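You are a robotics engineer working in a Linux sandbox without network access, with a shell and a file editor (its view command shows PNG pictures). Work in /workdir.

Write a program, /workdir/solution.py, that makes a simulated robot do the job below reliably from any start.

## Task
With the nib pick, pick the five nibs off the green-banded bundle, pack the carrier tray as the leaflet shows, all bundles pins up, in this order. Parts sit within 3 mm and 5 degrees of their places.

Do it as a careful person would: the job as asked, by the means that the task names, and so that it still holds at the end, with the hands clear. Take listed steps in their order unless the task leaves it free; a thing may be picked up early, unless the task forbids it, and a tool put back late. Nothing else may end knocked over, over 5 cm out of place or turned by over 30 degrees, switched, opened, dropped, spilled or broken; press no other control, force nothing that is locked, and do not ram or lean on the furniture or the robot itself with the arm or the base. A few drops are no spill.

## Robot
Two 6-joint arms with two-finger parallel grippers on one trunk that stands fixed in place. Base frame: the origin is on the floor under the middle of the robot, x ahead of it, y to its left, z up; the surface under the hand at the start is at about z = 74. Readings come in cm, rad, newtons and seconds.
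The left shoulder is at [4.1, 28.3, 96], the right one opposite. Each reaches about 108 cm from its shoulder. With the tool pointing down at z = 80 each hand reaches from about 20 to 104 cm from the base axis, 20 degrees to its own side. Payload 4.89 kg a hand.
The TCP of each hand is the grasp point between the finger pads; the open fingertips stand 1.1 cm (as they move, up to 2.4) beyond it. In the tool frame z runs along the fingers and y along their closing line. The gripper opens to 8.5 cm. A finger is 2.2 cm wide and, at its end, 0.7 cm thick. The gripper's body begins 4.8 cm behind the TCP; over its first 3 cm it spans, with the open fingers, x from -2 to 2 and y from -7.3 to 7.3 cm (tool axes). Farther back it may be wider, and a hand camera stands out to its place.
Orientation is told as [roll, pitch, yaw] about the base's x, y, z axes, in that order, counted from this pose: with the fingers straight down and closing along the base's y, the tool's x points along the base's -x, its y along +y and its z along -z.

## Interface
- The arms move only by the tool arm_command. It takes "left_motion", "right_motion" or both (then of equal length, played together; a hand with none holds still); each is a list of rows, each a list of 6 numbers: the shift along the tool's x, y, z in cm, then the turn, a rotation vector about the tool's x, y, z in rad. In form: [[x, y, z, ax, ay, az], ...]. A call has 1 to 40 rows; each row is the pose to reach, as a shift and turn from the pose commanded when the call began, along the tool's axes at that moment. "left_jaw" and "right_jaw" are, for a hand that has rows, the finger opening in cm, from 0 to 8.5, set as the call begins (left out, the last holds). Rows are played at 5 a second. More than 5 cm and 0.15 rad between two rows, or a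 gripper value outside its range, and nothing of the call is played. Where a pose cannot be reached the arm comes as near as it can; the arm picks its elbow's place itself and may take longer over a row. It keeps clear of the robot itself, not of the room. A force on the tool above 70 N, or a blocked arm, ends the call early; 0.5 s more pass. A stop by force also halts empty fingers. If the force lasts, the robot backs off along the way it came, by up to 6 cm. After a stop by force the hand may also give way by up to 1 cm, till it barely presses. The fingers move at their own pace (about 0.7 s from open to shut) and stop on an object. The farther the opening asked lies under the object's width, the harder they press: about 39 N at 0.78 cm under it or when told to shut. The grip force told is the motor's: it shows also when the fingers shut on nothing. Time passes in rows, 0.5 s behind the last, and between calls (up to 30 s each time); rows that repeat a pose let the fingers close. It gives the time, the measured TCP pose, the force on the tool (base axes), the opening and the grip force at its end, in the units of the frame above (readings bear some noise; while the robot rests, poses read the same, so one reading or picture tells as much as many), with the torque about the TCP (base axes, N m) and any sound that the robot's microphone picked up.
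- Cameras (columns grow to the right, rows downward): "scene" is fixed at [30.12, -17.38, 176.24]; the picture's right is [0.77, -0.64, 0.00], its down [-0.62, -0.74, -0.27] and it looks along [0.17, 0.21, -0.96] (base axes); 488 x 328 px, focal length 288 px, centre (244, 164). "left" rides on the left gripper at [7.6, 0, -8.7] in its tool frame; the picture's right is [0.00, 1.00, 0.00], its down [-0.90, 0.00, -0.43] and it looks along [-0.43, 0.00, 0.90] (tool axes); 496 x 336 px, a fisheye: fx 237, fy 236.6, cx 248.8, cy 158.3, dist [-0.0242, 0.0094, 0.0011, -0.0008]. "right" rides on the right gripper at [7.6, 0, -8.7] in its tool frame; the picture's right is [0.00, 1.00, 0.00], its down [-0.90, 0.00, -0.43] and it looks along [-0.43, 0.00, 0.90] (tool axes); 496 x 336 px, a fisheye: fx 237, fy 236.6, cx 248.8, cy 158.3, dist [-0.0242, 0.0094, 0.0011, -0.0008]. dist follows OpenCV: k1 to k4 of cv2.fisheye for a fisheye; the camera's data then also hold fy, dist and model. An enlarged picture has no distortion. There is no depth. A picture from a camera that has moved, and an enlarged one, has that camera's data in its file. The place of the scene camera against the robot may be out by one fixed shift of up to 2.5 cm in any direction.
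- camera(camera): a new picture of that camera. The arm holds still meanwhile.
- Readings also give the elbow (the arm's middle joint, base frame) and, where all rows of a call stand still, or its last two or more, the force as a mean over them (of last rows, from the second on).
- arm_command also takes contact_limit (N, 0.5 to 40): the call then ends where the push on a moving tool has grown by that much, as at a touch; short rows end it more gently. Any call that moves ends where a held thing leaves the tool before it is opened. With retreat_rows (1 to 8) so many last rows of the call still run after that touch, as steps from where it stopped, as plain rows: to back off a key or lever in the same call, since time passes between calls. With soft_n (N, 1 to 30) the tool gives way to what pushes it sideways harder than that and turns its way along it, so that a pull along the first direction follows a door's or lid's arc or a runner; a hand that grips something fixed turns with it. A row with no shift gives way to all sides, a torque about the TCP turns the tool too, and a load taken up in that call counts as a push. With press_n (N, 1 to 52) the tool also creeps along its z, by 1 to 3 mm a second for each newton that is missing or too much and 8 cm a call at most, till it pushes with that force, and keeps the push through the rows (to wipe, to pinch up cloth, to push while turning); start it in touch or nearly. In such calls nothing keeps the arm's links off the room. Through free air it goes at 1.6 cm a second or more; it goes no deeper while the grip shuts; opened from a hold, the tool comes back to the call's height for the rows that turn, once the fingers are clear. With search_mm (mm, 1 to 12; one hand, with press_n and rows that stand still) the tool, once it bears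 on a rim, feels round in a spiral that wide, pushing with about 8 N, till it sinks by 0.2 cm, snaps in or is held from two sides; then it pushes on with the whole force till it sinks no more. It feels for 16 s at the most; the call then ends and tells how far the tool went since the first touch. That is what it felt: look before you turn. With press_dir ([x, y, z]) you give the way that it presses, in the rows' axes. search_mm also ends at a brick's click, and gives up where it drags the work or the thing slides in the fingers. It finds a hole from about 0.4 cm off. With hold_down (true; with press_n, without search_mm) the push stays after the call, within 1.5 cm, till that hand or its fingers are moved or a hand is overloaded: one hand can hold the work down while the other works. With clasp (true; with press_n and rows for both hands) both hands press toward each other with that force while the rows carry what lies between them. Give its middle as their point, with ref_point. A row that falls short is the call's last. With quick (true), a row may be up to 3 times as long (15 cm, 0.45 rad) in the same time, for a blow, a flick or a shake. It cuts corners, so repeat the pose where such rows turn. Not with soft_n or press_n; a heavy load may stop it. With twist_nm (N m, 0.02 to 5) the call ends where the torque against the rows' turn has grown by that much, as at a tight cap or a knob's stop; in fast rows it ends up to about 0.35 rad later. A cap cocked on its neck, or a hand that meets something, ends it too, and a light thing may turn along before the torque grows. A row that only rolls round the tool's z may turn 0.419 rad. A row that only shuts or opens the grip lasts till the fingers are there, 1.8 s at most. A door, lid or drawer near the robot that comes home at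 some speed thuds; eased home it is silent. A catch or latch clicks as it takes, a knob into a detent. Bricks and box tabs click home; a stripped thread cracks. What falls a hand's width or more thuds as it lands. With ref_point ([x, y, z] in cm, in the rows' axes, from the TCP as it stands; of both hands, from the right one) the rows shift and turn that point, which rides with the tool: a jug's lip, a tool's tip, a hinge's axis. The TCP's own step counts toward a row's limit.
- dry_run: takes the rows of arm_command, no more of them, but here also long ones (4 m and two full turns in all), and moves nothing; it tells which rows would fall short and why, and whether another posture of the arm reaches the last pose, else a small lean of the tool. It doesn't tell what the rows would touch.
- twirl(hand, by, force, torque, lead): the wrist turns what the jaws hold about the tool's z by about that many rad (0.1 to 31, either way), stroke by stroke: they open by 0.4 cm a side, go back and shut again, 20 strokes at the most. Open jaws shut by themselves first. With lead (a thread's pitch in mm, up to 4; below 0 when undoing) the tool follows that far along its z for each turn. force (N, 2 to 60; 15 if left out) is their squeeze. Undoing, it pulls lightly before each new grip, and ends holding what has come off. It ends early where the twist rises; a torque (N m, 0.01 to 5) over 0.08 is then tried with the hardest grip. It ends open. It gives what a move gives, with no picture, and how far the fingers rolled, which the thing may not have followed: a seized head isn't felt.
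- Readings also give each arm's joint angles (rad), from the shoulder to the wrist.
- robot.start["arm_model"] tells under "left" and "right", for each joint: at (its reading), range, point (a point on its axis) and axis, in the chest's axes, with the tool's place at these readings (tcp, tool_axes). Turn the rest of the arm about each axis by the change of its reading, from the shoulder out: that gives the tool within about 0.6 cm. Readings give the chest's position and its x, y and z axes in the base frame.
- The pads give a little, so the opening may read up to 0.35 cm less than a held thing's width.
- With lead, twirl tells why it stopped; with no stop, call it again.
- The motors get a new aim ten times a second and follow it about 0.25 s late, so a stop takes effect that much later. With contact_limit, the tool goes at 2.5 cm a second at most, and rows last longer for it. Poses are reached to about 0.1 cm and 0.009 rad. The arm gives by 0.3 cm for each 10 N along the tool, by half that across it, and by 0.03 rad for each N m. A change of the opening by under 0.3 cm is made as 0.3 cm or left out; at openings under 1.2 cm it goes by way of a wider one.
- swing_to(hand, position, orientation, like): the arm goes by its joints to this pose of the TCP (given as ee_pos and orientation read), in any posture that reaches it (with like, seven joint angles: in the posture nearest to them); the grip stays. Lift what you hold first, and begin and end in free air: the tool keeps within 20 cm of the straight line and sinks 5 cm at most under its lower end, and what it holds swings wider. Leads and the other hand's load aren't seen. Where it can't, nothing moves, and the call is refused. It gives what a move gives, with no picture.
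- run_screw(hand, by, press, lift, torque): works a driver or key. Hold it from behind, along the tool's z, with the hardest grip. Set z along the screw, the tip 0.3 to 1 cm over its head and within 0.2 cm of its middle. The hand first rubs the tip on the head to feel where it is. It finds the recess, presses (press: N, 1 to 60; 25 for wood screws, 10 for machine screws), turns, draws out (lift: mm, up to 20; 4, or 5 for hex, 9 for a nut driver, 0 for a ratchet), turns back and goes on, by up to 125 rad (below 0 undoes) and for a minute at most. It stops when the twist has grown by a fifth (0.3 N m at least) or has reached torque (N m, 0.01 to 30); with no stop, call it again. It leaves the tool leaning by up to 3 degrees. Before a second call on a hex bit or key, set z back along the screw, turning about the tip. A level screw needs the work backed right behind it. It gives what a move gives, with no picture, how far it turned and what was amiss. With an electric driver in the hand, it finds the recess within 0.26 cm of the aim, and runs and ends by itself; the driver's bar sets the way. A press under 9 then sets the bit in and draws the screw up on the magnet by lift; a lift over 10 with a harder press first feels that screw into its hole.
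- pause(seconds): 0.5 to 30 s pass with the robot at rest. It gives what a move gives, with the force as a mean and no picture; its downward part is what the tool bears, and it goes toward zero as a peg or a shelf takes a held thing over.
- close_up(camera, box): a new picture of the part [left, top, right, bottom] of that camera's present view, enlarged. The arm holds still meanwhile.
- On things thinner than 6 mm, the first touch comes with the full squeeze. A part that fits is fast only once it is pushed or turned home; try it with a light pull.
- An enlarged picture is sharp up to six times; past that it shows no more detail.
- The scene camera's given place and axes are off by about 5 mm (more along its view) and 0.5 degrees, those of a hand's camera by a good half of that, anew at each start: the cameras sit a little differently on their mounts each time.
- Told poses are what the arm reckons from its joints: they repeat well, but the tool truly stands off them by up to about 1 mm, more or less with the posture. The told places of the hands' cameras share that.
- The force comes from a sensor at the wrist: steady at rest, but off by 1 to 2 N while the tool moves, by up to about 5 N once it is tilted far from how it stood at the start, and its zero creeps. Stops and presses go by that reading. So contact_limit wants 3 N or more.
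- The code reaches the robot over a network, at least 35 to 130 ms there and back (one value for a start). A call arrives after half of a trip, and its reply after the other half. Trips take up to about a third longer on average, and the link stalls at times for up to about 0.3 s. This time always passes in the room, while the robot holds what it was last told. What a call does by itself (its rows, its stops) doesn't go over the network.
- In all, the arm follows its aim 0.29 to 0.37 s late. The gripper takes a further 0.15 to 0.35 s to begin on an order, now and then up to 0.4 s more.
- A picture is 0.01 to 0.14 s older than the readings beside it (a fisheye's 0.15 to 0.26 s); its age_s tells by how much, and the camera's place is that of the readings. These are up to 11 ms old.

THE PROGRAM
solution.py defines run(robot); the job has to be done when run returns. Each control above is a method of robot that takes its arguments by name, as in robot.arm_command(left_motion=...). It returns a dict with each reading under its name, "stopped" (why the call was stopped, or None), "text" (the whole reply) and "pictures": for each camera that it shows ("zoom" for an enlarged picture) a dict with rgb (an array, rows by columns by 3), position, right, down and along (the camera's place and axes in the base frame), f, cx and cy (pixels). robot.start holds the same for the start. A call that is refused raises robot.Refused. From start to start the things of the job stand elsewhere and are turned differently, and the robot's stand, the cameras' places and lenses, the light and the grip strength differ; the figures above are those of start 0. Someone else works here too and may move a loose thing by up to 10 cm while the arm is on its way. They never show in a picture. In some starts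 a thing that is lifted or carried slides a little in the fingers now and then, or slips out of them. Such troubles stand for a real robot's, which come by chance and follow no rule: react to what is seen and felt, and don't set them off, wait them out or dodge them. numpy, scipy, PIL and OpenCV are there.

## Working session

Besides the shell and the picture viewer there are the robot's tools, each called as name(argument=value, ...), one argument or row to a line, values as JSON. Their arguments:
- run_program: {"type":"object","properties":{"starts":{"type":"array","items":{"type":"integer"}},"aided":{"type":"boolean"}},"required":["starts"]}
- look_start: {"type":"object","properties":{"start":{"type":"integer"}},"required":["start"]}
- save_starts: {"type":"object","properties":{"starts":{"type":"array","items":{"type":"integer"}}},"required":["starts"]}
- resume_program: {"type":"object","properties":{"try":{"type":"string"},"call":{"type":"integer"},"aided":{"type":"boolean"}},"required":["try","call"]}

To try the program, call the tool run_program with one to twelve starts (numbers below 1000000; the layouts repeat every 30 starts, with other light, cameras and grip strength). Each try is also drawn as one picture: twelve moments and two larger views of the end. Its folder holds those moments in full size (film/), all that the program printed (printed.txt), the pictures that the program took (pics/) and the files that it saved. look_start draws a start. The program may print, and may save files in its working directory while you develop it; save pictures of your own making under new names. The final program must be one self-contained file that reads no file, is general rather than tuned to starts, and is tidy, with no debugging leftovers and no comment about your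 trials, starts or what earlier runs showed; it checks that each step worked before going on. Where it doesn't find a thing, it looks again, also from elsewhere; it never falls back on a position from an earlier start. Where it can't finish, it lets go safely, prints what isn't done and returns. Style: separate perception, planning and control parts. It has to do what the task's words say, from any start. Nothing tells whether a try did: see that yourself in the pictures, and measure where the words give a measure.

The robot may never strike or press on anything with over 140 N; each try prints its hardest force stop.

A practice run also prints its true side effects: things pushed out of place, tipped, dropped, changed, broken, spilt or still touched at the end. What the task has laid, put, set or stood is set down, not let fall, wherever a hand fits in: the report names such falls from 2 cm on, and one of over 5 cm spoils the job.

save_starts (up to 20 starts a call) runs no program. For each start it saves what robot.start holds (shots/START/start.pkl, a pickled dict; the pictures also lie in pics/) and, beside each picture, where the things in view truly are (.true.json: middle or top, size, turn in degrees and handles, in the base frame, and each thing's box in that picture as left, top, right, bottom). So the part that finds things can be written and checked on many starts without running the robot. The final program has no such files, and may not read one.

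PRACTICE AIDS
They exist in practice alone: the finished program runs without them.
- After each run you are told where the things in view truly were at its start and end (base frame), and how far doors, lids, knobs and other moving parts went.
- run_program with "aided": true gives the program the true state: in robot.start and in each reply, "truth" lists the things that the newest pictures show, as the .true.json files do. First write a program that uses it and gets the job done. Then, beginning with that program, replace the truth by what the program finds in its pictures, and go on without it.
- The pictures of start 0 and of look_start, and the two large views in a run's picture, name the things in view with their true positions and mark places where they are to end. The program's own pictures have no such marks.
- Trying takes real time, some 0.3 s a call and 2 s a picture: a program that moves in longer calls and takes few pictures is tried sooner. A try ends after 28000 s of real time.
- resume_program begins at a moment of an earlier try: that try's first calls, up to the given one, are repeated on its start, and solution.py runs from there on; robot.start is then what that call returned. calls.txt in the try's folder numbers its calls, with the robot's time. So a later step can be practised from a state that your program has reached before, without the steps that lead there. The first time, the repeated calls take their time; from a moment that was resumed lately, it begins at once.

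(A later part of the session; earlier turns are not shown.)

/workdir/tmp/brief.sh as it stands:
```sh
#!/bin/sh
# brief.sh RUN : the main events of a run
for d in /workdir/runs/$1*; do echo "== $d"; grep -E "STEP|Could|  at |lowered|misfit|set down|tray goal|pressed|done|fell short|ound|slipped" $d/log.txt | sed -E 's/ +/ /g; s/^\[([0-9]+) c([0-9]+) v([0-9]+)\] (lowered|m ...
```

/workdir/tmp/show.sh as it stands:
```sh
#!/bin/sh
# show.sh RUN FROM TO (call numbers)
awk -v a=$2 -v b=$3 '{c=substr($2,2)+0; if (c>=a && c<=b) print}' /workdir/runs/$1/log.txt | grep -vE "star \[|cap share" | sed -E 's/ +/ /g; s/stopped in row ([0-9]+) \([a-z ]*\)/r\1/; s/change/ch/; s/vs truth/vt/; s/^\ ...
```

run_program(
  starts=[3,6,7,8,10,13,17,18,19,24,26,28],
  aided=true,
)

```text
start 3: the program ran to its end; ended at 964 s after 495 calls; force stops 0; side effects: none; picture: runs/020_start3/film.png
truly, at the start (base frame, cm): nib pick middle [58.0, -16.2, 75.7], turned -90.0 degrees; green-banded bundle middle [60.1, -3.8, 76.0], turned 177.0 degrees; carrier tray middle [75.9, -10.6, 76.2], turned -80.0 degrees; slotted divider middle [73.9, 11.9, 75.9], turned -89.0 degrees; slotted divider middle [80.3, 14.0, 76.3], turned -90.0 degrees; slotted divider middle [83.7, 14.0, 76.3], turned -90.0 degrees; slotted divider middle [87.1, 14.0, 76.3], turned -90.0 degrees; picked tube bundle middle [57.9, 20.4, 76.3], turned -84.0 degrees; picked tube bundle middle [65.7, 20.7, 77.7], turned -49.0 degrees; picked tube bundle middle [58.2, 10.0, 76.3], turned 83.0 degrees; picked tube bundle middle [66.0, 10.2, 76.3], turned -91.0 degrees; picked tube bundle middle [58.5, -32.2, 77.7], turned 68.0 degrees; picked tube bundle middle [66.4, -32.4, 76.3], turned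 91.0 degrees; picked tube bundle middle [58.2, -42.5, 76.3], turned -89.0 degrees; picked tube bundle middle [66.1, -42.8, 77.7], turned -172.0 degrees; dust hood middle [84.3, -40.5, 77.2], turned 171.0 degrees
truly, at the end (base frame, cm): nib pick middle [58.0, -16.1, 75.7], turned -90.0 degrees; green-banded bundle middle [73.7, -9.0, 77.8], turned -31.0 degrees; carrier tray middle [73.8, -9.1, 76.2], turned -81.0 degrees; slotted divider middle [74.2, -11.6, 76.3], turned -171.0 degrees; slotted divider middle [73.4, -6.6, 76.3], turned -171.0 degrees; slotted divider middle [76.2, -8.7, 76.3], turned 99.0 degrees; slotted divider middle [71.3, -9.5, 76.3], turned 99.0 degrees; picked tube bundle middle [73.0, -4.1, 77.8], turned -30.0 degrees; picked tube bundle middle [77.9, -3.3, 77.8], turned -78.0 degrees; picked tube bundle middle [68.1, -4.9, 77.8], turned -29.0 degrees; picked tube bundle middle [78.6, -8.3, 77.8], turned -31.0 degrees; picked tube bundle middle [69.6, -14.8, 77.8], turned 127.0 degrees; picked tube bundle middle [68.8, -10.0, 77.8], turned 60.0 degrees; picked tube bundle middle [79.5, -13.4, 77.8], turned 58.0 degrees; picked tube bundle middle [74.5, -13.9, 77.8], turned -112.0 degrees; dust hood middle [73.7, -9.0, 80.5], turned -171.0 degrees
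[964 c495] The job is done.
[964 c495] real 1674 cpu 79

start 6: the program ran to its end; ended at 1088 s after 527 calls; force stops 0; side effects: none; picture: runs/020_start6/film.png
truly, at the start (base frame, cm): nib pick middle [68.0, -6.2, 75.7], turned -90.0 degrees; green-banded bundle middle [67.7, 8.8, 76.0], turned 161.0 degrees; carrier tray middle [82.3, 2.3, 76.2], turned -87.0 degrees; slotted divider middle [86.9, 24.0, 76.3], turned -90.0 degrees; slotted divider middle [100.6, 23.6, 75.9], turned -79.0 degrees; slotted divider middle [93.7, 24.0, 76.3], turned -90.0 degrees; slotted divider middle [97.1, 24.0, 76.3], turned -90.0 degrees; picked tube bundle middle [69.4, 34.4, 76.3], turned -81.0 degrees; picked tube bundle middle [77.1, 35.0, 77.7], turned -46.0 degrees; picked tube bundle middle [70.2, 24.0, 76.3], turned 86.0 degrees; picked tube bundle middle [77.9, 24.6, 76.3], turned -88.0 degrees; picked tube bundle middle [67.8, -24.3, 77.7], turned 73.0 degrees; picked tube bundle middle [75.6, -23.8, 76.3], turned 96.0 degrees; picked tube bundle middle [68.5, -34.6, 76.3], turned -84.0 degrees; picked tube bundle middle [76.3, -34.2, 77.7], turned -167.0 degrees; dust hood middle [94.7, -18.8, 77.2], turned -173.0 degrees
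truly, at the end (base frame, cm): nib pick middle [68.0, -6.1, 75.7], turned -90.0 degrees; green-banded bundle middle [79.4, 2.4, 77.8], turned -81.0 degrees; carrier tray middle [79.3, 2.3, 76.2], turned -88.0 degrees; slotted divider middle [79.4, -0.2, 76.3], turned -178.0 degrees; slotted divider middle [79.1, 4.7, 76.3], turned -178.0 degrees; slotted divider middle [81.8, 2.3, 76.3], turned 92.0 degrees; slotted divider middle [76.8, 2.1, 76.3], turned 92.0 degrees; picked tube bundle middle [79.1, 7.3, 77.8], turned -45.0 degrees; picked tube bundle middle [74.1, 7.1, 77.8], turned -91.0 degrees; picked tube bundle middle [84.0, 7.5, 77.8], turned -44.0 degrees; picked tube bundle middle [84.1, 2.5, 77.8], turned -46.0 degrees; picked tube bundle middle [74.4, -2.9, 77.8], turned 118.0 degrees; picked tube bundle middle [74.3, 2.0, 77.8], turned 46.0 degrees; picked tube bundle middle [84.3, -2.6, 77.8], turned 45.0 degrees; picked tube bundle middle [79.5, -2.7, 77.8], turned -122.0 degrees; dust hood middle [79.3, 2.4, 80.5], turned -178.0 degrees
[134 c61] Could not yet pick the nibs off the green bundle: the green bundle is not where it was.
[447 c227] Could not yet fit the dividers: the fingers met something on their way to the divider.
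[1088 c527] The job is done.
[1088 c527] real 1883 cpu 92

start 7: the program ran to its end; ended at 1237 s after 597 calls; force stops 0; side effects: none; picture: runs/020_start7/film.png
truly, at the start (base frame, cm): nib pick middle [58.0, -11.2, 75.7], turned -90.0 degrees; green-banded bundle middle [58.0, 0.0, 76.0], turned -162.0 degrees; carrier tray middle [78.6, -2.2, 76.2], turned -89.0 degrees; slotted divider middle [76.9, 19.0, 76.3], turned -90.0 degrees; slotted divider middle [91.7, 16.8, 75.9], turned -77.0 degrees; slotted divider middle [83.7, 19.0, 76.3], turned -90.0 degrees; slotted divider middle [87.1, 19.0, 76.3], turned -90.0 degrees; picked tube bundle middle [59.6, 26.5, 76.3], turned -84.0 degrees; picked tube bundle middle [67.4, 26.7, 77.7], turned -49.0 degrees; picked tube bundle middle [59.8, 16.1, 76.3], turned 83.0 degrees; picked tube bundle middle [67.6, 16.2, 76.3], turned -91.0 degrees; picked tube bundle middle [58.5, -28.6, 77.7], turned 70.0 degrees; picked tube bundle middle [66.3, -28.6, 76.3], turned 93.0 degrees; picked tube bundle middle [58.4, -38.9, 76.3], turned -87.0 degrees; picked tube bundle middle [66.3, -39.0, 77.7], turned -170.0 degrees; dust hood middle [85.5, -25.7, 77.2], turned 75.0 degrees
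truly, at the end (base frame, cm): nib pick middle [58.1, -11.1, 75.7], turned -90.0 degrees; green-banded bundle middle [78.5, -2.1, 77.8], turned -45.0 degrees; carrier tray middle [78.6, -2.2, 76.2], turned -89.0 degrees; slotted divider middle [78.6, -4.8, 76.3], turned 1.0 degrees; slotted divider middle [78.5, 0.3, 76.3], turned 1.0 degrees; slotted divider middle [81.1, -2.2, 76.3], turned -89.0 degrees; slotted divider middle [76.1, -2.3, 76.3], turned -89.0 degrees; picked tube bundle middle [78.5, 2.9, 77.8], turned -44.0 degrees; picked tube bundle middle [73.5, 2.7, 77.8], turned -96.0 degrees; picked tube bundle middle [83.4, 2.9, 77.8], turned -44.0 degrees; picked tube bundle middle [83.6, -2.0, 77.8], turned -44.0 degrees; picked tube bundle middle [74.0, -7.5, 77.8], turned -154.0 degrees; picked tube bundle middle [73.5, -2.4, 77.8], turned 46.0 degrees; picked tube bundle middle [83.6, -7.1, 77.8], turned 45.0 degrees; picked tube bundle middle [78.6, -7.1, 77.8], turned -127.0 degrees; dust hood middle [78.7, -2.1, 80.5], turned 91.0 degrees
[1112 c534] Could not yet fit the hood: the hood is not where it was.
[1237 c597] The job is done.
[1237 c597] real 2198 cpu 99

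start 8: the program ran to its end; ended at 1021 s after 498 calls; force stops 0; side effects: none; picture: runs/020_start8/film.png
truly, at the start (base frame, cm): nib pick middle [63.0, -11.2, 75.7], turned -90.0 degrees; green-banded bundle middle [62.0, 8.3, 76.0], turned -178.0 degrees; carrier tray middle [87.7, -5.7, 76.2], turned -82.0 degrees; slotted divider middle [80.5, 18.2, 75.9], turned -91.0 degrees; slotted divider middle [85.3, 19.0, 76.3], turned -90.0 degrees; slotted divider middle [88.7, 19.0, 76.3], turned -90.0 degrees; slotted divider middle [92.1, 19.0, 76.3], turned -90.0 degrees; picked tube bundle middle [63.7, 30.4, 76.3], turned -83.0 degrees; picked tube bundle middle [71.5, 30.8, 77.7], turned -47.0 degrees; picked tube bundle middle [64.2, 20.0, 76.3], turned 84.0 degrees; picked tube bundle middle [72.0, 20.4, 76.3], turned -90.0 degrees; picked tube bundle middle [64.2, -29.8, 77.7], turned 63.0 degrees; picked tube bundle middle [72.0, -30.7, 76.3], turned 86.0 degrees; picked tube bundle middle [63.0, -40.1, 76.3], turned -94.0 degrees; picked tube bundle middle [70.8, -41.0, 77.7], turned -177.0 degrees; dust hood middle [89.3, -30.9, 77.2], turned -97.0 degrees
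truly, at the end (base frame, cm): nib pick middle [63.1, -11.2, 75.7], turned -90.0 degrees; green-banded bundle middle [78.6, -1.2, 77.8], turned -30.0 degrees; carrier tray middle [78.7, -1.3, 76.2], turned -81.0 degrees; slotted divider middle [79.2, -3.8, 76.3], turned 9.0 degrees; slotted divider middle [78.4, 1.2, 76.3], turned 8.0 degrees; slotted divider middle [81.2, -0.9, 76.3], turned -81.0 degrees; slotted divider middle [76.3, -1.6, 76.3], turned -81.0 degrees; picked tube bundle middle [78.0, 3.7, 77.8], turned -30.0 degrees; picked tube bundle middle [82.9, 4.5, 77.8], turned -77.0 degrees; picked tube bundle middle [72.9, 2.9, 77.8], turned -31.0 degrees; picked tube bundle middle [83.7, -0.4, 77.8], turned -31.0 degrees; picked tube bundle middle [74.7, -7.1, 77.8], turned 123.0 degrees; picked tube bundle middle [73.8, -2.2, 77.8], turned 59.0 degrees; picked tube bundle middle [84.3, -5.6, 77.8], turned 60.0 degrees; picked tube bundle middle [79.4, -6.1, 77.8], turned -117.0 degrees; dust hood middle [78.8, -1.3, 80.5], turned -81.0 degrees
[1021 c498] The job is done.
[1021 c498] real 1763 cpu 78

start 10: the program ran to its end; ended at 1381 s after 689 calls; force stops 0; side effects: none; picture: runs/020_start10/film.png
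truly, at the start (base frame, cm): nib pick middle [63.0, -1.2, 75.7], turned -90.0 degrees; green-banded bundle middle [63.6, 15.3, 76.0], turned 171.0 degrees; carrier tray middle [87.4, 5.3, 76.2], turned 32.0 degrees; slotted divider middle [81.9, 29.0, 76.3], turned -90.0 degrees; slotted divider middle [85.3, 29.0, 76.3], turned -90.0 degrees; slotted divider middle [88.7, 29.0, 76.3], turned -90.0 degrees; slotted divider middle [92.1, 29.0, 76.3], turned -90.0 degrees; picked tube bundle middle [64.0, 37.8, 76.3], turned -82.0 degrees; picked tube bundle middle [71.7, 38.4, 77.7], turned -46.0 degrees; picked tube bundle middle [64.6, 27.5, 76.3], turned 85.0 degrees; picked tube bundle middle [72.4, 27.9, 76.3], turned -89.0 degrees; picked tube bundle middle [66.3, -21.4, 77.7], turned 65.0 degrees; picked tube bundle middle [74.1, -22.0, 76.3], turned 88.0 degrees; picked tube bundle middle [65.4, -31.7, 76.3], turned -92.0 degrees; picked tube bundle middle [73.3, -32.4, 77.7], turned -175.0 degrees; dust hood middle [96.6, -27.4, 77.2], turned 91.0 degrees
truly, at the end (base frame, cm): nib pick middle [62.8, -1.1, 75.7], turned -90.0 degrees; green-banded bundle middle [77.3, 0.8, 77.8], turned 129.0 degrees; carrier tray middle [77.3, 0.8, 76.2], turned 32.0 degrees; slotted divider middle [78.7, -1.3, 76.3], turned 32.0 degrees; slotted divider middle [76.0, 2.9, 76.3], turned 32.0 degrees; slotted divider middle [79.4, 2.2, 76.3], turned -58.0 degrees; slotted divider middle [75.2, -0.5, 76.3], turned -58.0 degrees; picked tube bundle middle [74.5, 5.1, 77.8], turned -15.0 degrees; picked tube bundle middle [78.8, 7.8, 77.8], turned -62.0 degrees; picked tube bundle middle [81.4, 3.5, 77.8], turned -15.0 degrees; picked tube bundle middle [70.4,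 2.4, 77.8], turned -14.0 degrees; picked tube bundle middle [75.9, -6.2, 77.8], turned 50.0 degrees; picked tube bundle middle [84.1, -0.7, 77.8], turned -15.0 degrees; picked tube bundle middle [73.0, -1.8, 77.8], turned -15.0 degrees; picked tube bundle middle [80.0, -3.3, 77.8], turned 171.0 degrees; dust hood middle [77.3, 0.9, 80.5], turned 122.0 degrees
[472 c276] Could not yet pick the nibs off the green bundle: a nib does not come off.
[551 c298] Could not yet pick the nibs off the green bundle: the green bundle slipped out of the left hand.
[1381 c689] The job is done.
[1381 c689] real 2397 cpu 107

start 13: the program ran to its end; ended at 980 s after 490 calls; force stops 0; side effects: none; picture: runs/020_start13/film.png
truly, at the start (base frame, cm): nib pick middle [68.0, -1.2, 75.7], turned -90.0 degrees; green-banded bundle middle [66.4, 10.1, 76.0], turned 152.0 degrees; carrier tray middle [88.5, 3.0, 76.2], turned 92.0 degrees; slotted divider middle [85.5, 29.5, 75.9], turned -89.0 degrees; slotted divider middle [90.3, 29.0, 76.3], turned -90.0 degrees; slotted divider middle [93.7, 29.0, 76.3], turned -90.0 degrees; slotted divider middle [97.1, 29.0, 76.3], turned -90.0 degrees; picked tube bundle middle [67.9, 40.2, 76.3], turned -84.0 degrees; picked tube bundle middle [75.6, 40.5, 77.7], turned -49.0 degrees; picked tube bundle middle [68.1, 29.8, 76.3], turned 83.0 degrees; picked tube bundle middle [75.9, 30.0, 76.3], turned -91.0 degrees; picked tube bundle middle [70.2, -17.7, 77.7], turned 64.0 degrees; picked tube bundle middle [78.0, -18.4, 76.3], turned 87.0 degrees; picked tube bundle middle [69.2, -28.0, 76.3], turned -93.0 degrees; picked tube bundle middle [77.0, -28.7, 77.7], turned -176.0 degrees; dust hood middle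 [95.5, -18.4, 77.2], turned 99.0 degrees
truly, at the end (base frame, cm): nib pick middle [68.0, -1.2, 75.7], turned -90.0 degrees; green-banded bundle middle [79.2, 1.6, 77.8], turned -75.0 degrees; carrier tray middle [79.2, 1.5, 76.2], turned 92.0 degrees; slotted divider middle [79.3, -1.0, 76.3], turned 2.0 degrees; slotted divider middle [79.2, 4.0, 76.3], turned 2.0 degrees; slotted divider middle [81.7, 1.5, 76.3], turned -88.0 degrees; slotted divider middle [76.8, 1.4, 76.3], turned -88.0 degrees; picked tube bundle middle [79.2, 6.5, 77.8], turned -45.0 degrees; picked tube bundle middle [74.1, 6.4, 77.8], turned -96.0 degrees; picked tube bundle middle [84.0, 6.7, 77.8], turned -45.0 degrees; picked tube bundle middle [84.1, 1.6, 77.8], turned -45.0 degrees; picked tube bundle middle [79.3, -3.6, 77.8], turned 109.0 degrees; picked tube bundle middle [74.1, 1.2, 77.8], turned 47.0 degrees; picked tube bundle middle [84.3, -3.4, 77.8], turned 46.0 degrees; picked tube bundle middle [74.3, -3.5, 77.8], turned -130.0 degrees; dust hood middle [79.2, 1.5, 80.5], turned 92.0 degrees
[980 c490] The job is done.
[980 c490] real 1727 cpu 75

start 17: the program ran to its end; ended at 1066 s after 518 calls; force stops 0; side effects: none; picture: runs/020_start17/film.png
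truly, at the start (base frame, cm): nib pick middle [68.0, -11.2, 75.7], turned -90.0 degrees; green-banded bundle middle [67.9, 4.0, 76.0], turned 136.0 degrees; carrier tray middle [88.3, -6.9, 76.2], turned -96.0 degrees; slotted divider middle [86.9, 19.0, 76.3], turned -90.0 degrees; slotted divider middle [90.3, 18.8, 76.3], turned -91.0 degrees; slotted divider middle [93.7, 19.0, 76.3], turned -90.0 degrees; slotted divider middle [97.1, 19.0, 76.3], turned -90.0 degrees; picked tube bundle middle [70.4, 30.8, 76.3], turned -97.0 degrees; picked tube bundle middle [78.0, 29.3, 77.7], turned -61.0 degrees; picked tube bundle middle [68.4, 20.6, 76.3], turned 71.0 degrees; picked tube bundle middle [76.1, 19.1, 76.3], turned -103.0 degrees; picked tube bundle middle [71.6, -31.6, 77.7], turned 54.0 degrees; picked tube bundle middle [79.2, -33.7, 76.3], turned 77.0 degrees; picked tube bundle middle [68.9, -41.6, 76.3], turned -103.0 degrees; picked tube bundle middle [76.5, -43.7, 77.7], turned 174.0 degrees; dust hood middle [97.2, -29.7, 77.2], turned -90.0 degrees
truly, at the end (base frame, cm): nib pick middle [68.0, -11.1, 75.7], turned -90.0 degrees; green-banded bundle middle [78.2, -0.8, 77.8], turned -55.0 degrees; carrier tray middle [78.2, -0.9, 76.2], turned -81.0 degrees; slotted divider middle [80.7, -0.5, 76.3], turned 99.0 degrees; slotted divider middle [75.7, -1.2, 76.3], turned 99.0 degrees; slotted divider middle [77.9, 1.6, 76.3], turned -172.0 degrees; slotted divider middle [78.5, -3.3, 76.3], turned -171.0 degrees; picked tube bundle middle [72.4, 3.3, 77.8], turned -31.0 degrees; picked tube bundle middle [82.4, 4.8, 77.8], turned -91.0 degrees; picked tube bundle middle [77.3, 4.0, 77.8], turned -31.0 degrees; picked tube bundle middle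 [83.0, 0.0, 77.8], turned -31.0 degrees; picked tube bundle middle [74.0, -6.6, 77.8], turned 114.0 degrees; picked tube bundle middle [73.2, -1.7, 77.8], turned 59.0 degrees; picked tube bundle middle [83.8, -5.2, 77.8], turned 59.0 degrees; picked tube bundle middle [79.0, -5.7, 77.8], turned -126.0 degrees; dust hood middle [78.3, -0.8, 80.5], turned -81.0 degrees
[461 c233] Could not yet fit the dividers: the divider slipped out of the left hand.
[1052 c513] Could not yet fit the hood: the hood does not go into its place.
[1052 c513] Could not yet fit the hood: there is no room to put the hood down.
[1052 c513] Could not yet fit the hood: there is no room to put the hood down.
[1066 c518] Not done: fit the hood
[1066 c518] real 1938 cpu 90

start 18: the program ran to its end; ended at 1035 s after 500 calls; force stops 0; side effects: none; picture: runs/020_start18/film.png
truly, at the start (base frame, cm): nib pick middle [58.0, -6.2, 75.7], turned -90.0 degrees; green-banded bundle middle [63.8, 7.1, 76.0], turned -170.0 degrees; carrier tray middle [81.1, -4.9, 76.2], turned -71.0 degrees; slotted divider middle [90.7, 19.5, 75.9], turned -94.0 degrees; slotted divider middle [80.3, 24.0, 76.3], turned -90.0 degrees; slotted divider middle [83.7, 24.0, 76.3], turned -90.0 degrees; slotted divider middle [87.1, 24.0, 76.3], turned -90.0 degrees; picked tube bundle middle [57.8, 30.6, 76.3], turned -78.0 degrees; picked tube bundle middle [65.5, 31.7, 77.7], turned -43.0 degrees; picked tube bundle middle [59.1, 20.3, 76.3], turned 89.0 degrees; picked tube bundle middle [66.9, 21.3, 76.3], turned -85.0 degrees; picked tube bundle middle [59.2, -28.7, 77.7], turned 69.0 degrees; picked tube bundle middle [67.0, -28.8, 76.3], turned 92.0 degrees; picked tube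 bundle middle [59.1, -39.0, 76.3], turned -88.0 degrees; picked tube bundle middle [66.9, -39.1, 77.7], turned -171.0 degrees; dust hood middle [84.1, -29.8, 77.2], turned 81.0 degrees
truly, at the end (base frame, cm): nib pick middle [58.1, -6.1, 75.7], turned -90.0 degrees; green-banded bundle middle [78.0, -3.3, 77.8], turned -30.0 degrees; carrier tray middle [78.1, -3.4, 76.2], turned -70.0 degrees; slotted divider middle [77.2, -1.0, 76.3], turned 19.0 degrees; slotted divider middle [78.9, -5.7, 76.3], turned 19.0 degrees; slotted divider middle [80.4, -2.5, 76.3], turned -71.0 degrees; slotted divider middle [75.7, -4.2, 76.3], turned -70.0 degrees; picked tube bundle middle [76.4, 1.3, 77.8], turned -31.0 degrees; picked tube bundle middle [81.0, 3.1, 77.8], turned -73.0 degrees; picked tube bundle middle [71.7, -0.3, 77.8], turned -29.0 degrees; picked tube bundle middle [82.8, -1.6, 77.8], turned -30.0 degrees; picked tube bundle middle [74.8, -9.8, 77.8], turned 129.0 degrees; picked tube bundle middle [73.3, -5.1, 77.8], turned 61.0 degrees; picked tube bundle middle [84.3, -6.6, 77.8], turned 62.0 degrees; picked tube bundle middle [79.7, -8.0, 77.8], turned -112.0 degrees; dust hood middle [78.0, -3.3, 80.5], turned 110.0 degrees
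[1035 c500] The job is done.
[1035 c500] real 1783 cpu 81

start 19: the program ran to its end; ended at 636 s after 273 calls; force stops 0; side effects: none; picture: runs/020_start19/film.png
truly, at the start (base frame, cm): nib pick middle [68.0, -1.2, 75.7], turned -90.0 degrees; green-banded bundle middle [68.4, 13.2, 76.0], turned 160.0 degrees; carrier tray middle [97.4, 0.3, 76.2], turned 1.0 degrees; slotted divider middle [85.6, 27.7, 75.9], turned -90.0 degrees; slotted divider middle [101.8, 26.1, 75.9], turned -107.0 degrees; slotted divider middle [93.7, 29.0, 76.3], turned -90.0 degrees; slotted divider middle [97.1, 29.0, 76.3], turned -90.0 degrees; picked tube bundle middle [69.4, 39.5, 76.3], turned -86.0 degrees; picked tube bundle middle [77.1, 39.5, 77.7], turned -50.0 degrees; picked tube bundle middle [69.3, 29.1, 76.3], turned 81.0 degrees; picked tube bundle middle [77.1, 29.0, 76.3], turned -93.0 degrees; picked tube bundle middle [70.1, -17.9, 77.7], turned 69.0 degrees; picked tube bundle middle [77.9, -17.9, 76.3], turned 92.0 degrees; picked tube bundle middle [70.0, -28.3, 76.3], turned -88.0 degrees; picked tube bundle middle [77.9, -28.3, 77.7], turned -171.0 degrees; dust hood middle [95.3, -22.6, 77.2], turned -88.0 degrees
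truly, at the end (base frame, cm): nib pick middle [67.9, -1.2, 75.7], turned -90.0 degrees; green-banded bundle middle [73.4, 15.2, 77.4], turned -30.0 degrees; carrier tray middle [79.5, 0.3, 76.2], turned 1.0 degrees; slotted divider middle [79.4, -2.2, 76.3], turned 1.0 degrees; slotted divider middle [101.8, 26.1, 75.9], turned -107.0 degrees; slotted divider middle [93.7, 29.0, 76.3], turned -90.0 degrees; slotted divider middle [97.1, 29.0, 76.3], turned -90.0 degrees; picked tube bundle middle [69.4, 39.5, 76.3], turned -86.0 degrees; picked tube bundle middle [77.1, 39.5, 77.7], turned -50.0 degrees; picked tube bundle middle [69.3, 29.1, 76.3], turned 81.0 degrees; picked tube bundle middle [77.1, 29.0, 76.3], turned -93.0 degrees; picked tube bundle middle [70.1, -17.9, 77.7], turned 69.0 degrees; picked tube bundle middle [77.9, -17.9, 76.3], turned 92.0 degrees; picked tube bundle middle [70.0, -28.3, 76.3], turned -88.0 degrees; picked tube bundle middle [77.9, -28.3, 77.7], turned -171.0 degrees; dust hood middle [95.3, -22.6, 77.2], turned -88.0 degrees
[428 c209] Could not yet fit the dividers: the fingers met something on their way to the divider.
[451 c216] Could not yet fit the dividers: the fingers met something on their way to the divider.
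[474 c223] Could not yet fit the dividers: the fingers met something on their way to the divider.
[495 c230] Could not yet fit the dividers: the fingers met something on their way to the divider.
[636 c273] Not done: fit the dividers; put the green bundle in the middle; pack the eight other bundles; fit the hood
[636 c273] real 1087 cpu 120

start 24: the program ran to its end; ended at 969 s after 480 calls; force stops 0; side effects: none; picture: runs/020_start24/film.png
truly, at the start (base frame, cm): nib pick middle [48.0, -16.2, 75.7], turned -90.0 degrees; green-banded bundle middle [49.6, -3.6, 76.0], turned 154.0 degrees; carrier tray middle [71.2, -10.1, 76.2], turned -162.0 degrees; slotted divider middle [66.9, 14.0, 76.3], turned -90.0 degrees; slotted divider middle [81.8, 10.1, 75.9], turned -97.0 degrees; slotted divider middle [73.7, 14.0, 76.3], turned -90.0 degrees; slotted divider middle [77.1, 14.0, 76.3], turned -90.0 degrees; picked tube bundle middle [49.5, 21.5, 76.3], turned -87.0 degrees; picked tube bundle middle [57.3, 21.3, 77.7], turned -52.0 degrees; picked tube bundle middle [49.2, 11.1, 76.3], turned 80.0 degrees; picked tube bundle middle [57.0, 10.9, 76.3], turned -94.0 degrees; picked tube bundle middle [51.6, -34.9, 77.7], turned 67.0 degrees; picked tube bundle middle [59.5, -35.3, 76.3], turned 90.0 degrees; picked tube bundle middle [51.1, -45.2, 76.3], turned -90.0 degrees; picked tube bundle middle [58.9, -45.6, 77.7], turned -173.0 degrees; dust hood middle [80.4, -44.4, 77.2], turned -171.0 degrees
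truly, at the end (base frame, cm): nib pick middle [48.0, -16.1, 75.7], turned -90.0 degrees; green-banded bundle middle [71.3, -10.2, 77.8], turned 64.0 degrees; carrier tray middle [71.2, -10.1, 76.2], turned -162.0 degrees; slotted divider middle [72.0, -12.5, 76.3], turned 18.0 degrees; slotted divider middle [70.4, -7.7, 76.3], turned -162.0 degrees; slotted divider middle [73.6, -9.3, 76.3], turned 108.0 degrees; slotted divider middle [68.8, -10.8, 76.3], turned 108.0 degrees; picked tube bundle middle [64.9, -6.8, 77.8], turned -27.0 degrees; picked tube bundle middle [74.5, -3.7, 77.8], turned -81.0 degrees; picked tube bundle middle [69.6, -5.3, 77.8], turned -30.0 degrees; picked tube bundle middle [75.9, -8.5, 77.8], turned -31.0 degrees; picked tube bundle middle [68.1, -16.5, 77.8], turned 126.0 degrees; picked tube bundle middle [66.6, -11.8, 77.8], turned 62.0 degrees; picked tube bundle middle [77.5, -13.2, 77.8], turned 30.0 degrees; picked tube bundle middle [72.8, -14.8, 77.8], turned -113.0 degrees; dust hood middle [71.2, -10.0, 80.5], turned -162.0 degrees
[467 c241] Could not yet put the green bundle in the middle: the green bundle is not where it was.
[970 c480] The job is done.
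[970 c480] real 1699 cpu 84

start 26: the program ran to its end; ended at 1126 s after 538 calls; force stops 0; side effects: none; picture: runs/020_start26/film.png
truly, at the start (base frame, cm): nib pick middle [68.0, -1.2, 75.7], turned -90.0 degrees; green-banded bundle middle [69.6, 11.6, 76.0], turned -169.0 degrees; carrier tray middle [89.8, 5.6, 76.2], turned 165.0 degrees; slotted divider middle [86.9, 29.0, 76.3], turned -90.0 degrees; slotted divider middle [90.3, 29.0, 76.3], turned -90.0 degrees; slotted divider middle [93.7, 29.0, 76.3], turned -90.0 degrees; slotted divider middle [97.1, 29.0, 76.3], turned -90.0 degrees; picked tube bundle middle [70.4, 38.3, 76.3], turned -84.0 degrees; picked tube bundle middle [78.2, 38.6, 77.7], turned -48.0 degrees; picked tube bundle middle [70.8, 27.9, 76.3], turned 83.0 degrees; picked tube bundle middle [78.6, 28.1, 76.3], turned -91.0 degrees; picked tube bundle middle [67.0, -20.8, 77.7], turned 72.0 degrees; picked tube bundle middle [74.8, -20.5, 76.3], turned 95.0 degrees; picked tube bundle middle [67.4, -31.2, 76.3], turned -85.0 degrees; picked tube bundle middle [75.3, -30.9, 77.7], turned -168.0 degrees; dust hood middle [94.7, -18.3, 77.2], turned -63.0 degrees
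truly, at the end (base frame, cm): nib pick middle [68.1, -1.2, 75.7], turned -90.0 degrees; green-banded bundle middle [79.9, -0.3, 77.8], turned -47.0 degrees; carrier tray middle [79.9, -0.4, 76.2], turned -180.0 degrees; slotted divider middle [82.4, -0.4, 76.3], turned 90.0 degrees; slotted divider middle [77.4, -0.4, 76.3], turned 90.0 degrees; slotted divider middle [79.9, 2.1, 76.3], turned -180.0 degrees; slotted divider middle [80.0, -2.9, 76.3], turned 180.0 degrees; picked tube bundle middle [79.9, 4.7, 77.8], turned -45.0 degrees; picked tube bundle middle [74.9, 4.5, 77.8], turned -93.0 degrees; picked tube bundle middle [84.8, 4.6, 77.8], turned -45.0 degrees; picked tube bundle middle [84.8, -0.3, 77.8], turned -46.0 degrees; picked tube bundle middle [75.0, -5.5, 77.8], turned 117.0 degrees; picked tube bundle middle [74.8, -0.5, 77.8], turned 45.0 degrees; picked tube bundle middle [84.9, -5.5, 77.8], turned 45.0 degrees; picked tube bundle middle [80.0, -5.3, 77.8], turned -122.0 degrees; dust hood middle [79.8, -0.4, 80.5], turned -90.0 degrees
[1126 c538] The job is done.
[1126 c538] real 1952 cpu 93

start 28: the program ran to its end; ended at 1113 s after 543 calls; force stops 0; side effects: none; picture: runs/020_start28/film.png
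truly, at the start (base frame, cm): nib pick middle [58.0, -1.2, 75.7], turned -90.0 degrees; green-banded bundle middle [65.3, 4.6, 76.0], turned 168.0 degrees; carrier tray middle [82.6, 4.7, 76.2], turned -101.0 degrees; slotted divider middle [76.9, 29.0, 76.3], turned -90.0 degrees; slotted divider middle [91.7, 25.1, 75.9], turned -91.0 degrees; slotted divider middle [83.7, 29.0, 76.3], turned -90.0 degrees; slotted divider middle [87.1, 29.0, 76.3], turned -90.0 degrees; picked tube bundle middle [60.1, 37.3, 76.3], turned -85.0 degrees; picked tube bundle middle [67.9, 37.4, 77.7], turned -50.0 degrees; picked tube bundle middle [60.2, 26.9, 76.3], turned 82.0 degrees; picked tube bundle middle [68.0, 26.9, 76.3], turned -92.0 degrees; picked tube bundle middle [59.2, -23.5, 77.7], turned 69.0 degrees; picked tube bundle middle [67.0, -23.6, 76.3], turned 92.0 degrees; picked tube bundle middle [58.9, -33.8, 76.3], turned -88.0 degrees; picked tube bundle middle [66.8, -34.0, 77.7], turned -171.0 degrees; dust hood middle [83.7, -21.6, 77.2], turned -89.0 degrees
truly, at the end (base frame, cm): nib pick middle [58.0, -1.3, 75.7], turned -90.0 degrees; green-banded bundle middle [78.5, 1.8, 77.8], turned -33.0 degrees; carrier tray middle [78.6, 1.7, 76.2], turned -101.0 degrees; slotted divider middle [81.0, 1.2, 76.3], turned 79.0 degrees; slotted divider middle [76.1, 2.1, 76.3], turned 79.0 degrees; slotted divider middle [79.1, 4.1, 76.3], turned 169.0 degrees; slotted divider middle [78.1, -0.7, 76.3], turned 169.0 degrees; picked tube bundle middle [84.3, 5.7, 77.8], turned -58.0 degrees; picked tube bundle middle [74.7, 7.5, 77.8], turned -109.0 degrees; picked tube bundle middle [79.5, 6.7, 77.8], turned -61.0 degrees; picked tube bundle middle [73.7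, 2.7, 77.8], turned -57.0 degrees; picked tube bundle middle [82.6, -4.2, 77.8], turned 131.0 degrees; picked tube bundle middle [83.6, 0.6, 77.8], turned 175.0 degrees; picked tube bundle middle [72.7, -2.4, 77.8], turned 31.0 degrees; picked tube bundle middle [77.7, -3.1, 77.8], turned -142.0 degrees; dust hood middle [78.6, 1.6, 80.5], turned -101.0 degrees
[1000 c491] Could not yet pack the eight other bundles: the bundle slipped out of the right hand.
[1113 c543] The job is done.
[1113 c543] real 1912 cpu 90
```

```bash
cd /workdir && ls runs/020_start7 | grep -v "^v" ; tmp/brief.sh 020_start7; tmp/brief.sh 020_start17 | tail -8 | cut -c1-600; tmp/show.sh 020_start17 495 513
```

```text
calls.txt
film
film.png
log.txt
pics
printed.txt
solution.py
states.pkl
== /workdir/runs/020_start7

[0 c0 v0] STEP look over the bench 
[115 c57 v25] STEP pick the nibs off the green bundle down pick  0.29; down green  0.07; 
[326 c166 v46] STEP put the pick back 
[326 c166 v46] STEP fit the dividers L -0.05; m0.06; L -0.07; m0.0; L -0.1; m0.01; L -0.05; m0.02; 
[469 c234 v66] STEP put the green in the middle L green -0.04; m0.1; 
[502 c251 v71] STEP pack the eight other bundles L 0.0; m0.05; down  0.07; L -0.08; m0.12; down  -0.0; L -0.04; m0.07; down  0.08; L -0.05; m0.09; L -0.07; m0.6; L -0.19; m0.28; L -0.27; m0.34; L -0.13; m0.09; down  0.08; L 0.03; m0.08; down  -0.0; L -0.04; m0.09; 
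[1032 c491 v128] STEP fit the hood L -0.26; m0.39; L -0.27; m0.4; 
[1112 c534 v141] Could not yet fit the hood: the hood is not where it was. 
[1112 c534 v141] at persist:2256 > fit_hood:2387 > fetch:2022 > take:2003 > approach:1993 > check:1947 > confirm:1941 L -0.28; m0.33; L -0.24; m0.37; L hood 0.44; pressed 0.08; 
[1237 c597 v158] The job is done. 
[1052 c513 v125] at persist:2255 > restore_order:2275 > put_down:2058 
[1052 c513 v125] Could not yet fit the hood: there is no room to put the hood down. 
[1052 c513 v125] at persist:2255 > restore_order:2275 > put_down:2058 
[1052 c513 v125] Could not yet fit the hood: there is no room to put the hood down. 
[1052 c513 v125] at persist:2255 > restore_order:2275 > put_down:2058 
[1052 c513 v125] Could not yet fit the hood: there is no room to put the hood down. 
[1052 c513 v125] at persist:2255 > restore_order:2275 > put_down:2058 
[1066 c518 v125] Not done: fit the hood 
[c496 v125] reply right r21: CONTACT [-0.216 -0.041 -1.509] [-0.6 -0.4 1.5] 2.6 []
[c496 v125] inserted 0.66
[c498 v125] reply right r9: CONTACT [-0.38 0.023 -1.566] [-0.2 0.1 -0.1] 2.6 []
[c498 v125] inserted 0.69
[c500 v125] reply right r9: CONTACT [-0.238 0.032 -1.604] [-1. 0.1 1.4] 2.6 []
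[c500 v125] inserted 0.73
[c502 v125] reply right r9: CONTACT [-0.336 0.041 -1.565] [-0.4 1.1 0.7] 2.6 []
[c502 v125] inserted 0.75
[c504 v125] reply right r9: CONTACT [-0.309 -0.135 -1.499] [-0.4 -1.4 0.1] 2.6 []
[c504 v125] inserted 0.7
[c506 v125] reply right r10: CONTACT [-0.41 0.06 -1.52] [-1.3 -0.2 1.3] 2.6 []
[c506 v125] inserted 0.69
[c508 v125] reply right r7: CONTACT [-0.25 -0.04 -1.683] [-0.5 -1.5 0.6] 2.6 []
[c508 v125] inserted 0.81
[c510 v125] reply right r10: CONTACT [-0.282 0.062 -1.596] [-0.7 -0.3 0.8] 2.6 []
[c510 v125] inserted 0.73
[c512 v125] reply right r11: CONTACT [-0.283 -0.104 -1.432] [-0.7 -0.6 0.5] 2.6 []
[c512 v125] lowered hood 0.61
[c513 v125] Could not yet fit the hood: the hood does not go into its place.
[c513 v125] at persist:2256 > fit_hood:2387 > seat:2117
[c513 v125] Could not yet fit the hood: there is no room to put the hood down.
[c513 v125] at persist:2255 > restore_order:2275 > put_down:2058
[c513 v125] Could not yet fit the hood: there is no room to put the hood down.
[c513 v125] at persist:2255 > restore_order:2275 > put_down:2058
[c513 v125] Could not yet fit the hood: there is no room to put the hood down.
[c513 v125] at persist:2255 > restore_order:2275 > put_down:2058
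[c513 v125] Could not yet fit the hood: there is no room to put the hood down.
[c513 v125] at persist:2255 > restore_order:2275 > put_down:2058
[c513 v125] Could not yet fit the hood: there is no room to put the hood down.
[c513 v125] at persist:2255 > restore_order:2275 > put_down:2058
[c513 v125] Could not yet fit the hood: there is no room to put the hood down.
[c513 v125] at persist:2255 > restore_order:2275 > put_down:2058
[c513 v125] Could not yet fit the hood: there is no room to put the hood down.
[c513 v125] at persist:2255 > restore_order:2275 > put_down:2058
[c513 v125] Could not yet fit the hood: there is no room to put the hood down.
[c513 v125] at persist:2255 > restore_order:2275 > put_down:2058
[c513 v125] Could not yet fit the hood: there is no room to put the hood down.
[c513 v125] at persist:2255 > restore_order:2275 > put_down:2058
```

```bash
cd /workdir && tmp/show.sh 020_start17 478 496; echo; grep -hE "lowered hood|pressed" runs/020*/log.txt | awk '{printf "%s %s; ", $(NF-1), $NF}'; echo; tmp/show.sh 020_start7 395 445 | grep -v refit
```

```text
[c482 v120] refit tray 0.99
[c482 v120] seen tray [78.16 -0.85 74.] ch [-0.04 0.03 0.] [0. 0. 0.] vt [-0.04 0.05 -2.2] yaw 98.6/-81.0 tilt 0.0/0
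[c483 v121] seen bundle [73.17 -1.65 77.79] ch [-0.04 -0.05 0.] [0. 0. -0.5] vt [-0.03 0.05 -0.01] yaw 59.0/59.0 tilt 0.0/0
[c483 v121] misfit bundle 0.06
[c483 v121] STEP fit the hood
[c485 v122] refit tray 0.99
[c485 v122] seen tray [78.16 -0.84 74.] ch [0. 0.01 0.] [0. 0. -0.] vt [-0.04 0.06 -2.2] yaw 98.6/-81.0 tilt 0.0/0
[c486 v123] seen bundle [82.29 4.78 77.79] ch [-0.02 -0.06 -0.] [0. 0. -0.4] vt [-0.01 -0.12 -0.01] yaw 52.6/-91.0 tilt 0.0/0
[c486 v123] seen bundle [77.34 3.98 77.79] ch [-0.01 -0.06 -0.] [0. 0. -0.] vt [0.04 -0.02 -0.01] yaw 40.6/-31.0 tilt 0.0/0
[c486 v123] seen bundle [72.47 3.31 77.79] ch [0.05 -0.06 0.] [0. 0. 0.1] vt [0.07 0.01 -0.01] yaw 41.0/-31.0 tilt 0.0/0
[c486 v123] seen bundle [83. -0.04 77.79] ch [-0.03 -0. 0.] [0. 0. -0.1] vt [0. -0.04 -0.01] yaw 41.3/-30.0 tilt 0.0/0
[c486 v123] seen bundle [73.93 -6.47 77.79] ch [0.04 0.06 0.] [0. 0. -0.1] vt [-0.07 0.13 -0.01] yaw 41.9/114.0 tilt 0.0/0
[c486 v123] seen bundle [78.84 -5.72 77.79] ch [-0.01 0.06 0.] [0. 0. 0.1] vt [-0.06 -0.02 -0.01] yaw 18.4/-126.0 tilt 0.0/0
[c486 v123] seen bundle [83.81 -5.07 77.79] ch [-0.02 0.03 0.] [0. 0. -0.8] vt [0.01 0.13 -0.01] yaw 58.4/59.0 tilt 0.0/0
[c486 v123] seen bundle [73.22 -1.62 77.79] ch [0.05 0.01 0.] [0. 0. -0.3] vt [0.02 0.08 -0.01] yaw 58.7/59.0 tilt 0.0/0
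[c486 v123] seen green bundle [78.17 -0.84 77.79] ch [-0.02 -0.01 -0.] [0. 0. -0.1] vt [-0.03 -0.04 -0.01] yaw 17.4/-55.0 tilt 0.0/0
[c486 v123] take hood [97.245 -29.735 74.] [96.773 -29.739 81.115] [0.199 0.002 -0.98] 4.05
[c488 v124] refit hood 0.67
[c488 v124] seen hood [96.83 -29.74 74.] ch [-0.41 -0. 0.] [0. 0. -0.] vt [-0.37 -0.04 -3.2] yaw 0.5/-90.0 tilt 0.0/0
[c491 v124] gap 2.6
[c494 v125] refit_held hood 0.76
[c494 v125] seen hood [77.99 -0.86 82.56] ch [-0.1 0.04 -0.08] [0. -0.5 -0.1] vt [-0.41 -0.06 -3.04] yaw 8.4/-82.0 tilt 0.6/0
[c496 v125] reply right r21: CONTACT [-0.216 -0.041 -1.509] [-0.6 -0.4 1.5] 2.6 []
[c496 v125] inserted 0.66

pressed -0.03; hood 0.19; pressed 0.03; hood 0.11; pressed 0.0; hood 0.61; hood 0.15; pressed 0.12; hood 0.02; pressed 0.0; pressed 0.05; pressed 0.05; pressed 0.05; hood 0.29; pressed 0.09; hood 0.04; pressed 0.1; hood 0.12; pressed 0.08; hood 0.39; pressed 0.06; hood 0.44; pressed 0.08; hood 0.24; pressed 0.01; 
[c395 v105] seen bundle [73.96 -7.5 77.79] ch [-0.02 0.03 0.] [0. 0. -0.1] vt [-0.04 -0. -0.01] yaw 15.1/159.0 tilt 0.0/0
[c398 v105] gap 4.03
[c401 v106] seen bundle [74.16 -7.28 85.86] ch [0.03 0.1 -0.22] [-0. -0.4 0.] vt [0.06 0.02 -0.24] yaw 60.1/-156.0 tilt 0.4/0
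[c402 v107] seen tray [79.12 -2.25 74.06] ch [0.01 0.01 0.] [0. 0. -0.] vt [0.52 -0.05 -2.14] yaw 1.1/-89.0 tilt 0.0/0
[c404 v107] reply right r17: CONTACT [0.001 0.02 -4.346] [0.2 -0.3 1.8] 4.03 []
[c404 v107] inserted 3.53
[c406 v107] reply right r28: CONTACT [0.036 0.012 -0.62] [-0.5 0.1 1.8] 4.03 []
[c406 v107] inserted -0.27
[c406 v107] lowered bundle -0.27
[c411 v108] seen tray [79.1 -2.26 74.06] ch [-0.01 -0.01 0.] [0. 0. 0.] vt [0.5 -0.06 -2.14] yaw 1.1/-89.0 tilt 0.0/0
[c412 v109] seen bundle [73.94 -7.57 77.79] ch [-0.26 -0.21 -0.06] [0. 0. 0.1] vt [-0.06 -0.07 -0.01] yaw 60.3/-156.0 tilt 0.0/0
[c412 v109] misfit bundle 0.34
[c412 v109] take bundle [66.208 -39.054 77.25] [66.208 -39.054 80.83] [0. 0. -1.] 5.58
[c414 v110] seen bundle [66.21 -39.03 77.69] ch [-0. 0.02 0.] [0. 0. 0.2] vt [-0.09 -0.03 -0.01] yaw 45.6/-170.0 tilt 0.0/0
[c417 v110] gap 4.08
[c420 v111] seen bundle [79.29 -7.23 85.85] ch [0.1 0.01 -0.16] [-0.2 -0.3 0.] vt [-0.01 -0.13 -0.15] yaw 90.3/-126.0 tilt 0.4/0
[c421 v112] seen tray [78.6 -2.27 74.06] ch [-0.5 -0.01 0.] [0. 0. -0.1] vt [0. -0.07 -2.14] yaw 1.0/-89.0 tilt 0.0/0
[c423 v113] seen bundle [78.73 -7.21 86.01] ch [-0.05 0.02 0.05] [0.1 -0. -0.] vt [-0.07 -0.11 -0.09] yaw 90.3/-126.0 tilt 0.3/0
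[c424 v114] seen tray [78.58 -2.24 74.06] ch [-0.03 0.03 0.] [0. 0. 0.] vt [-0.02 -0.04 -2.14] yaw 1.0/-89.0 tilt 0.0/0
[c426 v114] reply right r31: CONTACT [0.003 0.019 -0.687] [-0.2 0.7 1.4] 4.08 []
[c426 v114] inserted -0.13
[c426 v114] lowered bundle -0.13
[c431 v115] seen tray [78.59 -2.24 74.06] ch [0.01 -0. 0.] [0. 0. -0.] vt [-0.01 -0.04 -2.14] yaw 1.0/-89.0 tilt 0.0/0
[c432 v116] seen bundle [78.6 -7.2 77.79] ch [-0.08 0.04 -0.06] [0. 0. -73.2] vt [-0. -0.1 -0.01] yaw 16.9/-127.0 tilt 0.0/0
[c432 v116] misfit bundle 0.09
[c432 v116] take bundle [58.396 -38.574 76.3] [58.45 -39.923 77.1] [-0.028 0.707 -0.707] 5.58
[c435 v117] seen bundle [58.34 -39.02 76.3] ch [-0.16 -0.01 0.] [1.5 0. 0.] vt [-0.06 -0.12 0.] yaw 0.0/-146.0 tilt 90.0/90
[c438 v117] gap 4.03
[c442 v117] reply right r13: CONTACT [-0.622 -0.004 -0.655] [1.4 1.3 2.3] 4.03 []
[c442 v117] set down bundle [59.825 -38.576 74.3] 0.08
[c445 v117] take bundle [59.788 -38.6 77.25] [59.788 -38.6 80.83] [0. 0. -1.] 5.58
```

```bash
cd /workdir && tmp/show.sh 020_start7 368 394 | grep -v "refit_\|inserted\|gap"; echo; tmp/show.sh 020_start7 493 516 | grep -v "refit_\|inserted\|gap" | tail -22
```

```text
[c368 v97] reply right r31: CONTACT [0.065 -0. -0.751] [0. -0.2 1.6] 4.08 []
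[c368 v97] lowered bundle -0.07
[c373 v98] refit tray 0.81
[c373 v98] seen tray [79.13 -2.27 74.06] ch [0.5 0.01 0.] [0. 0. 0.] vt [0.53 -0.07 -2.14] yaw 1.1/-89.0 tilt 0.0/0
[c374 v99] seen bundle [73.63 -7.43 77.79] ch [-0.59 -0.07 -0.06] [0. 0. 0.3] vt [0.03 0.07 -0.01] yaw 42.5/115.0 tilt 0.0/0
[c374 v99] misfit bundle 0.6
[c374 v99] take bundle [73.634 -7.434 77.35] [73.634 -7.434 80.93] [0. 0. -1.] 5.58
[c376 v100] seen bundle [73.59 -7.44 77.79] ch [-0.04 -0.01 0.] [0. 0. 0.2] vt [-0.01 0.06 -0.01] yaw 42.7/115.0 tilt 0.0/0
[c382 v101] seen bundle [74.25 -7.35 85.95] ch [0.07 0.06 -0.13] [-0.2 -0.3 0.1] vt [-0.05 0.05 -0.15] yaw 87.3/159.0 tilt 0.4/0
[c383 v102] refit tray 0.8
[c383 v102] seen tray [79.08 -2.28 74.06] ch [-0.05 -0.01 0.] [0. 0. 0.] vt [0.48 -0.08 -2.14] yaw 1.1/-89.0 tilt 0.0/0
[c385 v102] reply right r16: CONTACT [0.119 -0.019 -4.427] [-0.9 0. 1.8] 4.08 []
[c387 v102] reply right r28: CONTACT [-0.051 0.004 -0.62] [-0.9 0.2 1.6] 4.08 []
[c387 v102] lowered bundle -0.19
[c392 v103] refit tray 0.82
[c392 v103] seen tray [79.1 -2.27 74.06] ch [0.02 0.01 0.] [0. 0. 0.] vt [0.5 -0.07 -2.14] yaw 1.1/-89.0 tilt 0.0/0
[c393 v104] seen bundle [73.98 -7.53 77.79] ch [-0.22 -0.17 -0.06] [0. 0. -72.5] vt [-0.02 -0.03 -0.01] yaw 15.1/159.0 tilt 0.0/0
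[c393 v104] misfit bundle 0.28
[c393 v104] take bundle [73.982 -7.533 77.35] [73.982 -7.533 80.93] [0. 0. -1.] 5.58

[c494 v130] seen bundle [78.56 -7.22 77.79] ch [-0.03 0. 0.] [0. 0. 0.3] vt [-0.04 -0.12 -0.01] yaw 17.3/-127.0 tilt 0.0/0
[c494 v130] seen bundle [83.6 -7.14 77.79] ch [-0. 0. 0.] [0. 0. -0.5] vt [-0. -0.04 -0.01] yaw 43.9/45.0 tilt 0.0/0
[c494 v130] seen bundle [73.51 -2.34 77.79] ch [0.02 0.01 0.] [0. 0. -0.2] vt [0.01 0.06 -0.01] yaw 45.3/46.0 tilt 0.0/0
[c494 v130] seen bundle [73.48 2.64 77.79] ch [0.04 -0.03 0.] [0. 0. -0.2] vt [-0.02 -0.06 -0.01] yaw 47.9/-96.0 tilt 0.0/0
[c494 v130] seen bundle [78.57 2.8 77.79] ch [0.01 -0.03 0.] [0. 0. 0.2] vt [0.07 -0.1 -0.01] yaw 27.5/-44.0 tilt 0.0/0
[c494 v130] seen bundle [83.48 2.84 77.79] ch [0.06 -0.02 0.] [0. 0. 0.5] vt [0.08 -0.06 -0.01] yaw 28.0/-44.0 tilt 0.0/0
[c494 v130] seen bundle [83.64 -2.1 77.79] ch [0.08 -0.02 0.] [0. 0. -0.] vt [0.04 -0.1 -0.01] yaw 27.4/-44.0 tilt 0.0/0
[c494 v130] seen green bundle [78.51 -2.21 77.79] ch [0.01 -0.02 0.] [0. 0. 0.5] vt [0.01 -0.11 -0.01] yaw 26.8/-45.0 tilt 0.0/0
[c494 v130] take bundle [73.914 -7.539 77.35] [73.914 -7.539 80.93] [0. 0. -1.] 5.58
[c496 v131] seen bundle [73.94 -7.59 77.79] ch [0.03 -0.05 0.] [0. 0. -0.1] vt [-0.06 -0.09 -0.01] yaw 60.2/-156.0 tilt 0.0/0
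[c502 v132] seen bundle [73.72 -7.31 85.83] ch [0.04 0.08 -0.23] [0. -0.1 -0.] vt [0.02 -0.01 -0.27] yaw 60.2/-155.0 tilt 0.3/0
[c503 v133] refit tray 0.82
[c503 v133] seen tray [79.11 -2.28 74.06] ch [0.53 -0.02 0.] [0. 0. 0.1] vt [0.51 -0.08 -2.14] yaw 1.1/-89.0 tilt 0.0/0
[c505 v133] reply right r17: CONTACT [0.025 -0.041 -4.329] [-0.2 -0.2 3.] 4.03 []
[c507 v133] reply right r28: CONTACT [0.051 0.022 -0.65] [-0.4 0. 2.2] 4.03 []
[c507 v133] lowered bundle -0.26
[c512 v134] refit tray 0.86
[c512 v134] seen tray [79.12 -2.28 74.06] ch [0.01 -0. 0.] [0. 0. -0.] vt [0.52 -0.08 -2.14] yaw 1.1/-89.0 tilt 0.0/0
[c513 v135] seen bundle [73.92 -7.63 77.79] ch [-0.3 -0.26 -0.06] [0. 0. 2.] vt [-0.08 -0.13 -0.01] yaw 62.0/-154.0 tilt 0.0/0
[c513 v135] misfit bundle 0.39
[c513 v135] take bundle [73.917 -7.629 77.35] [73.917 -7.629 80.93] [0. 0. -1.] 5.58
[c515 v136] seen bundle [73.91 -7.61 77.79] ch [-0.01 0.02 0.] [0. 0. -0.1] vt [-0.09 -0.11 -0.01] yaw 61.9/-154.0 tilt 0.0/0
```

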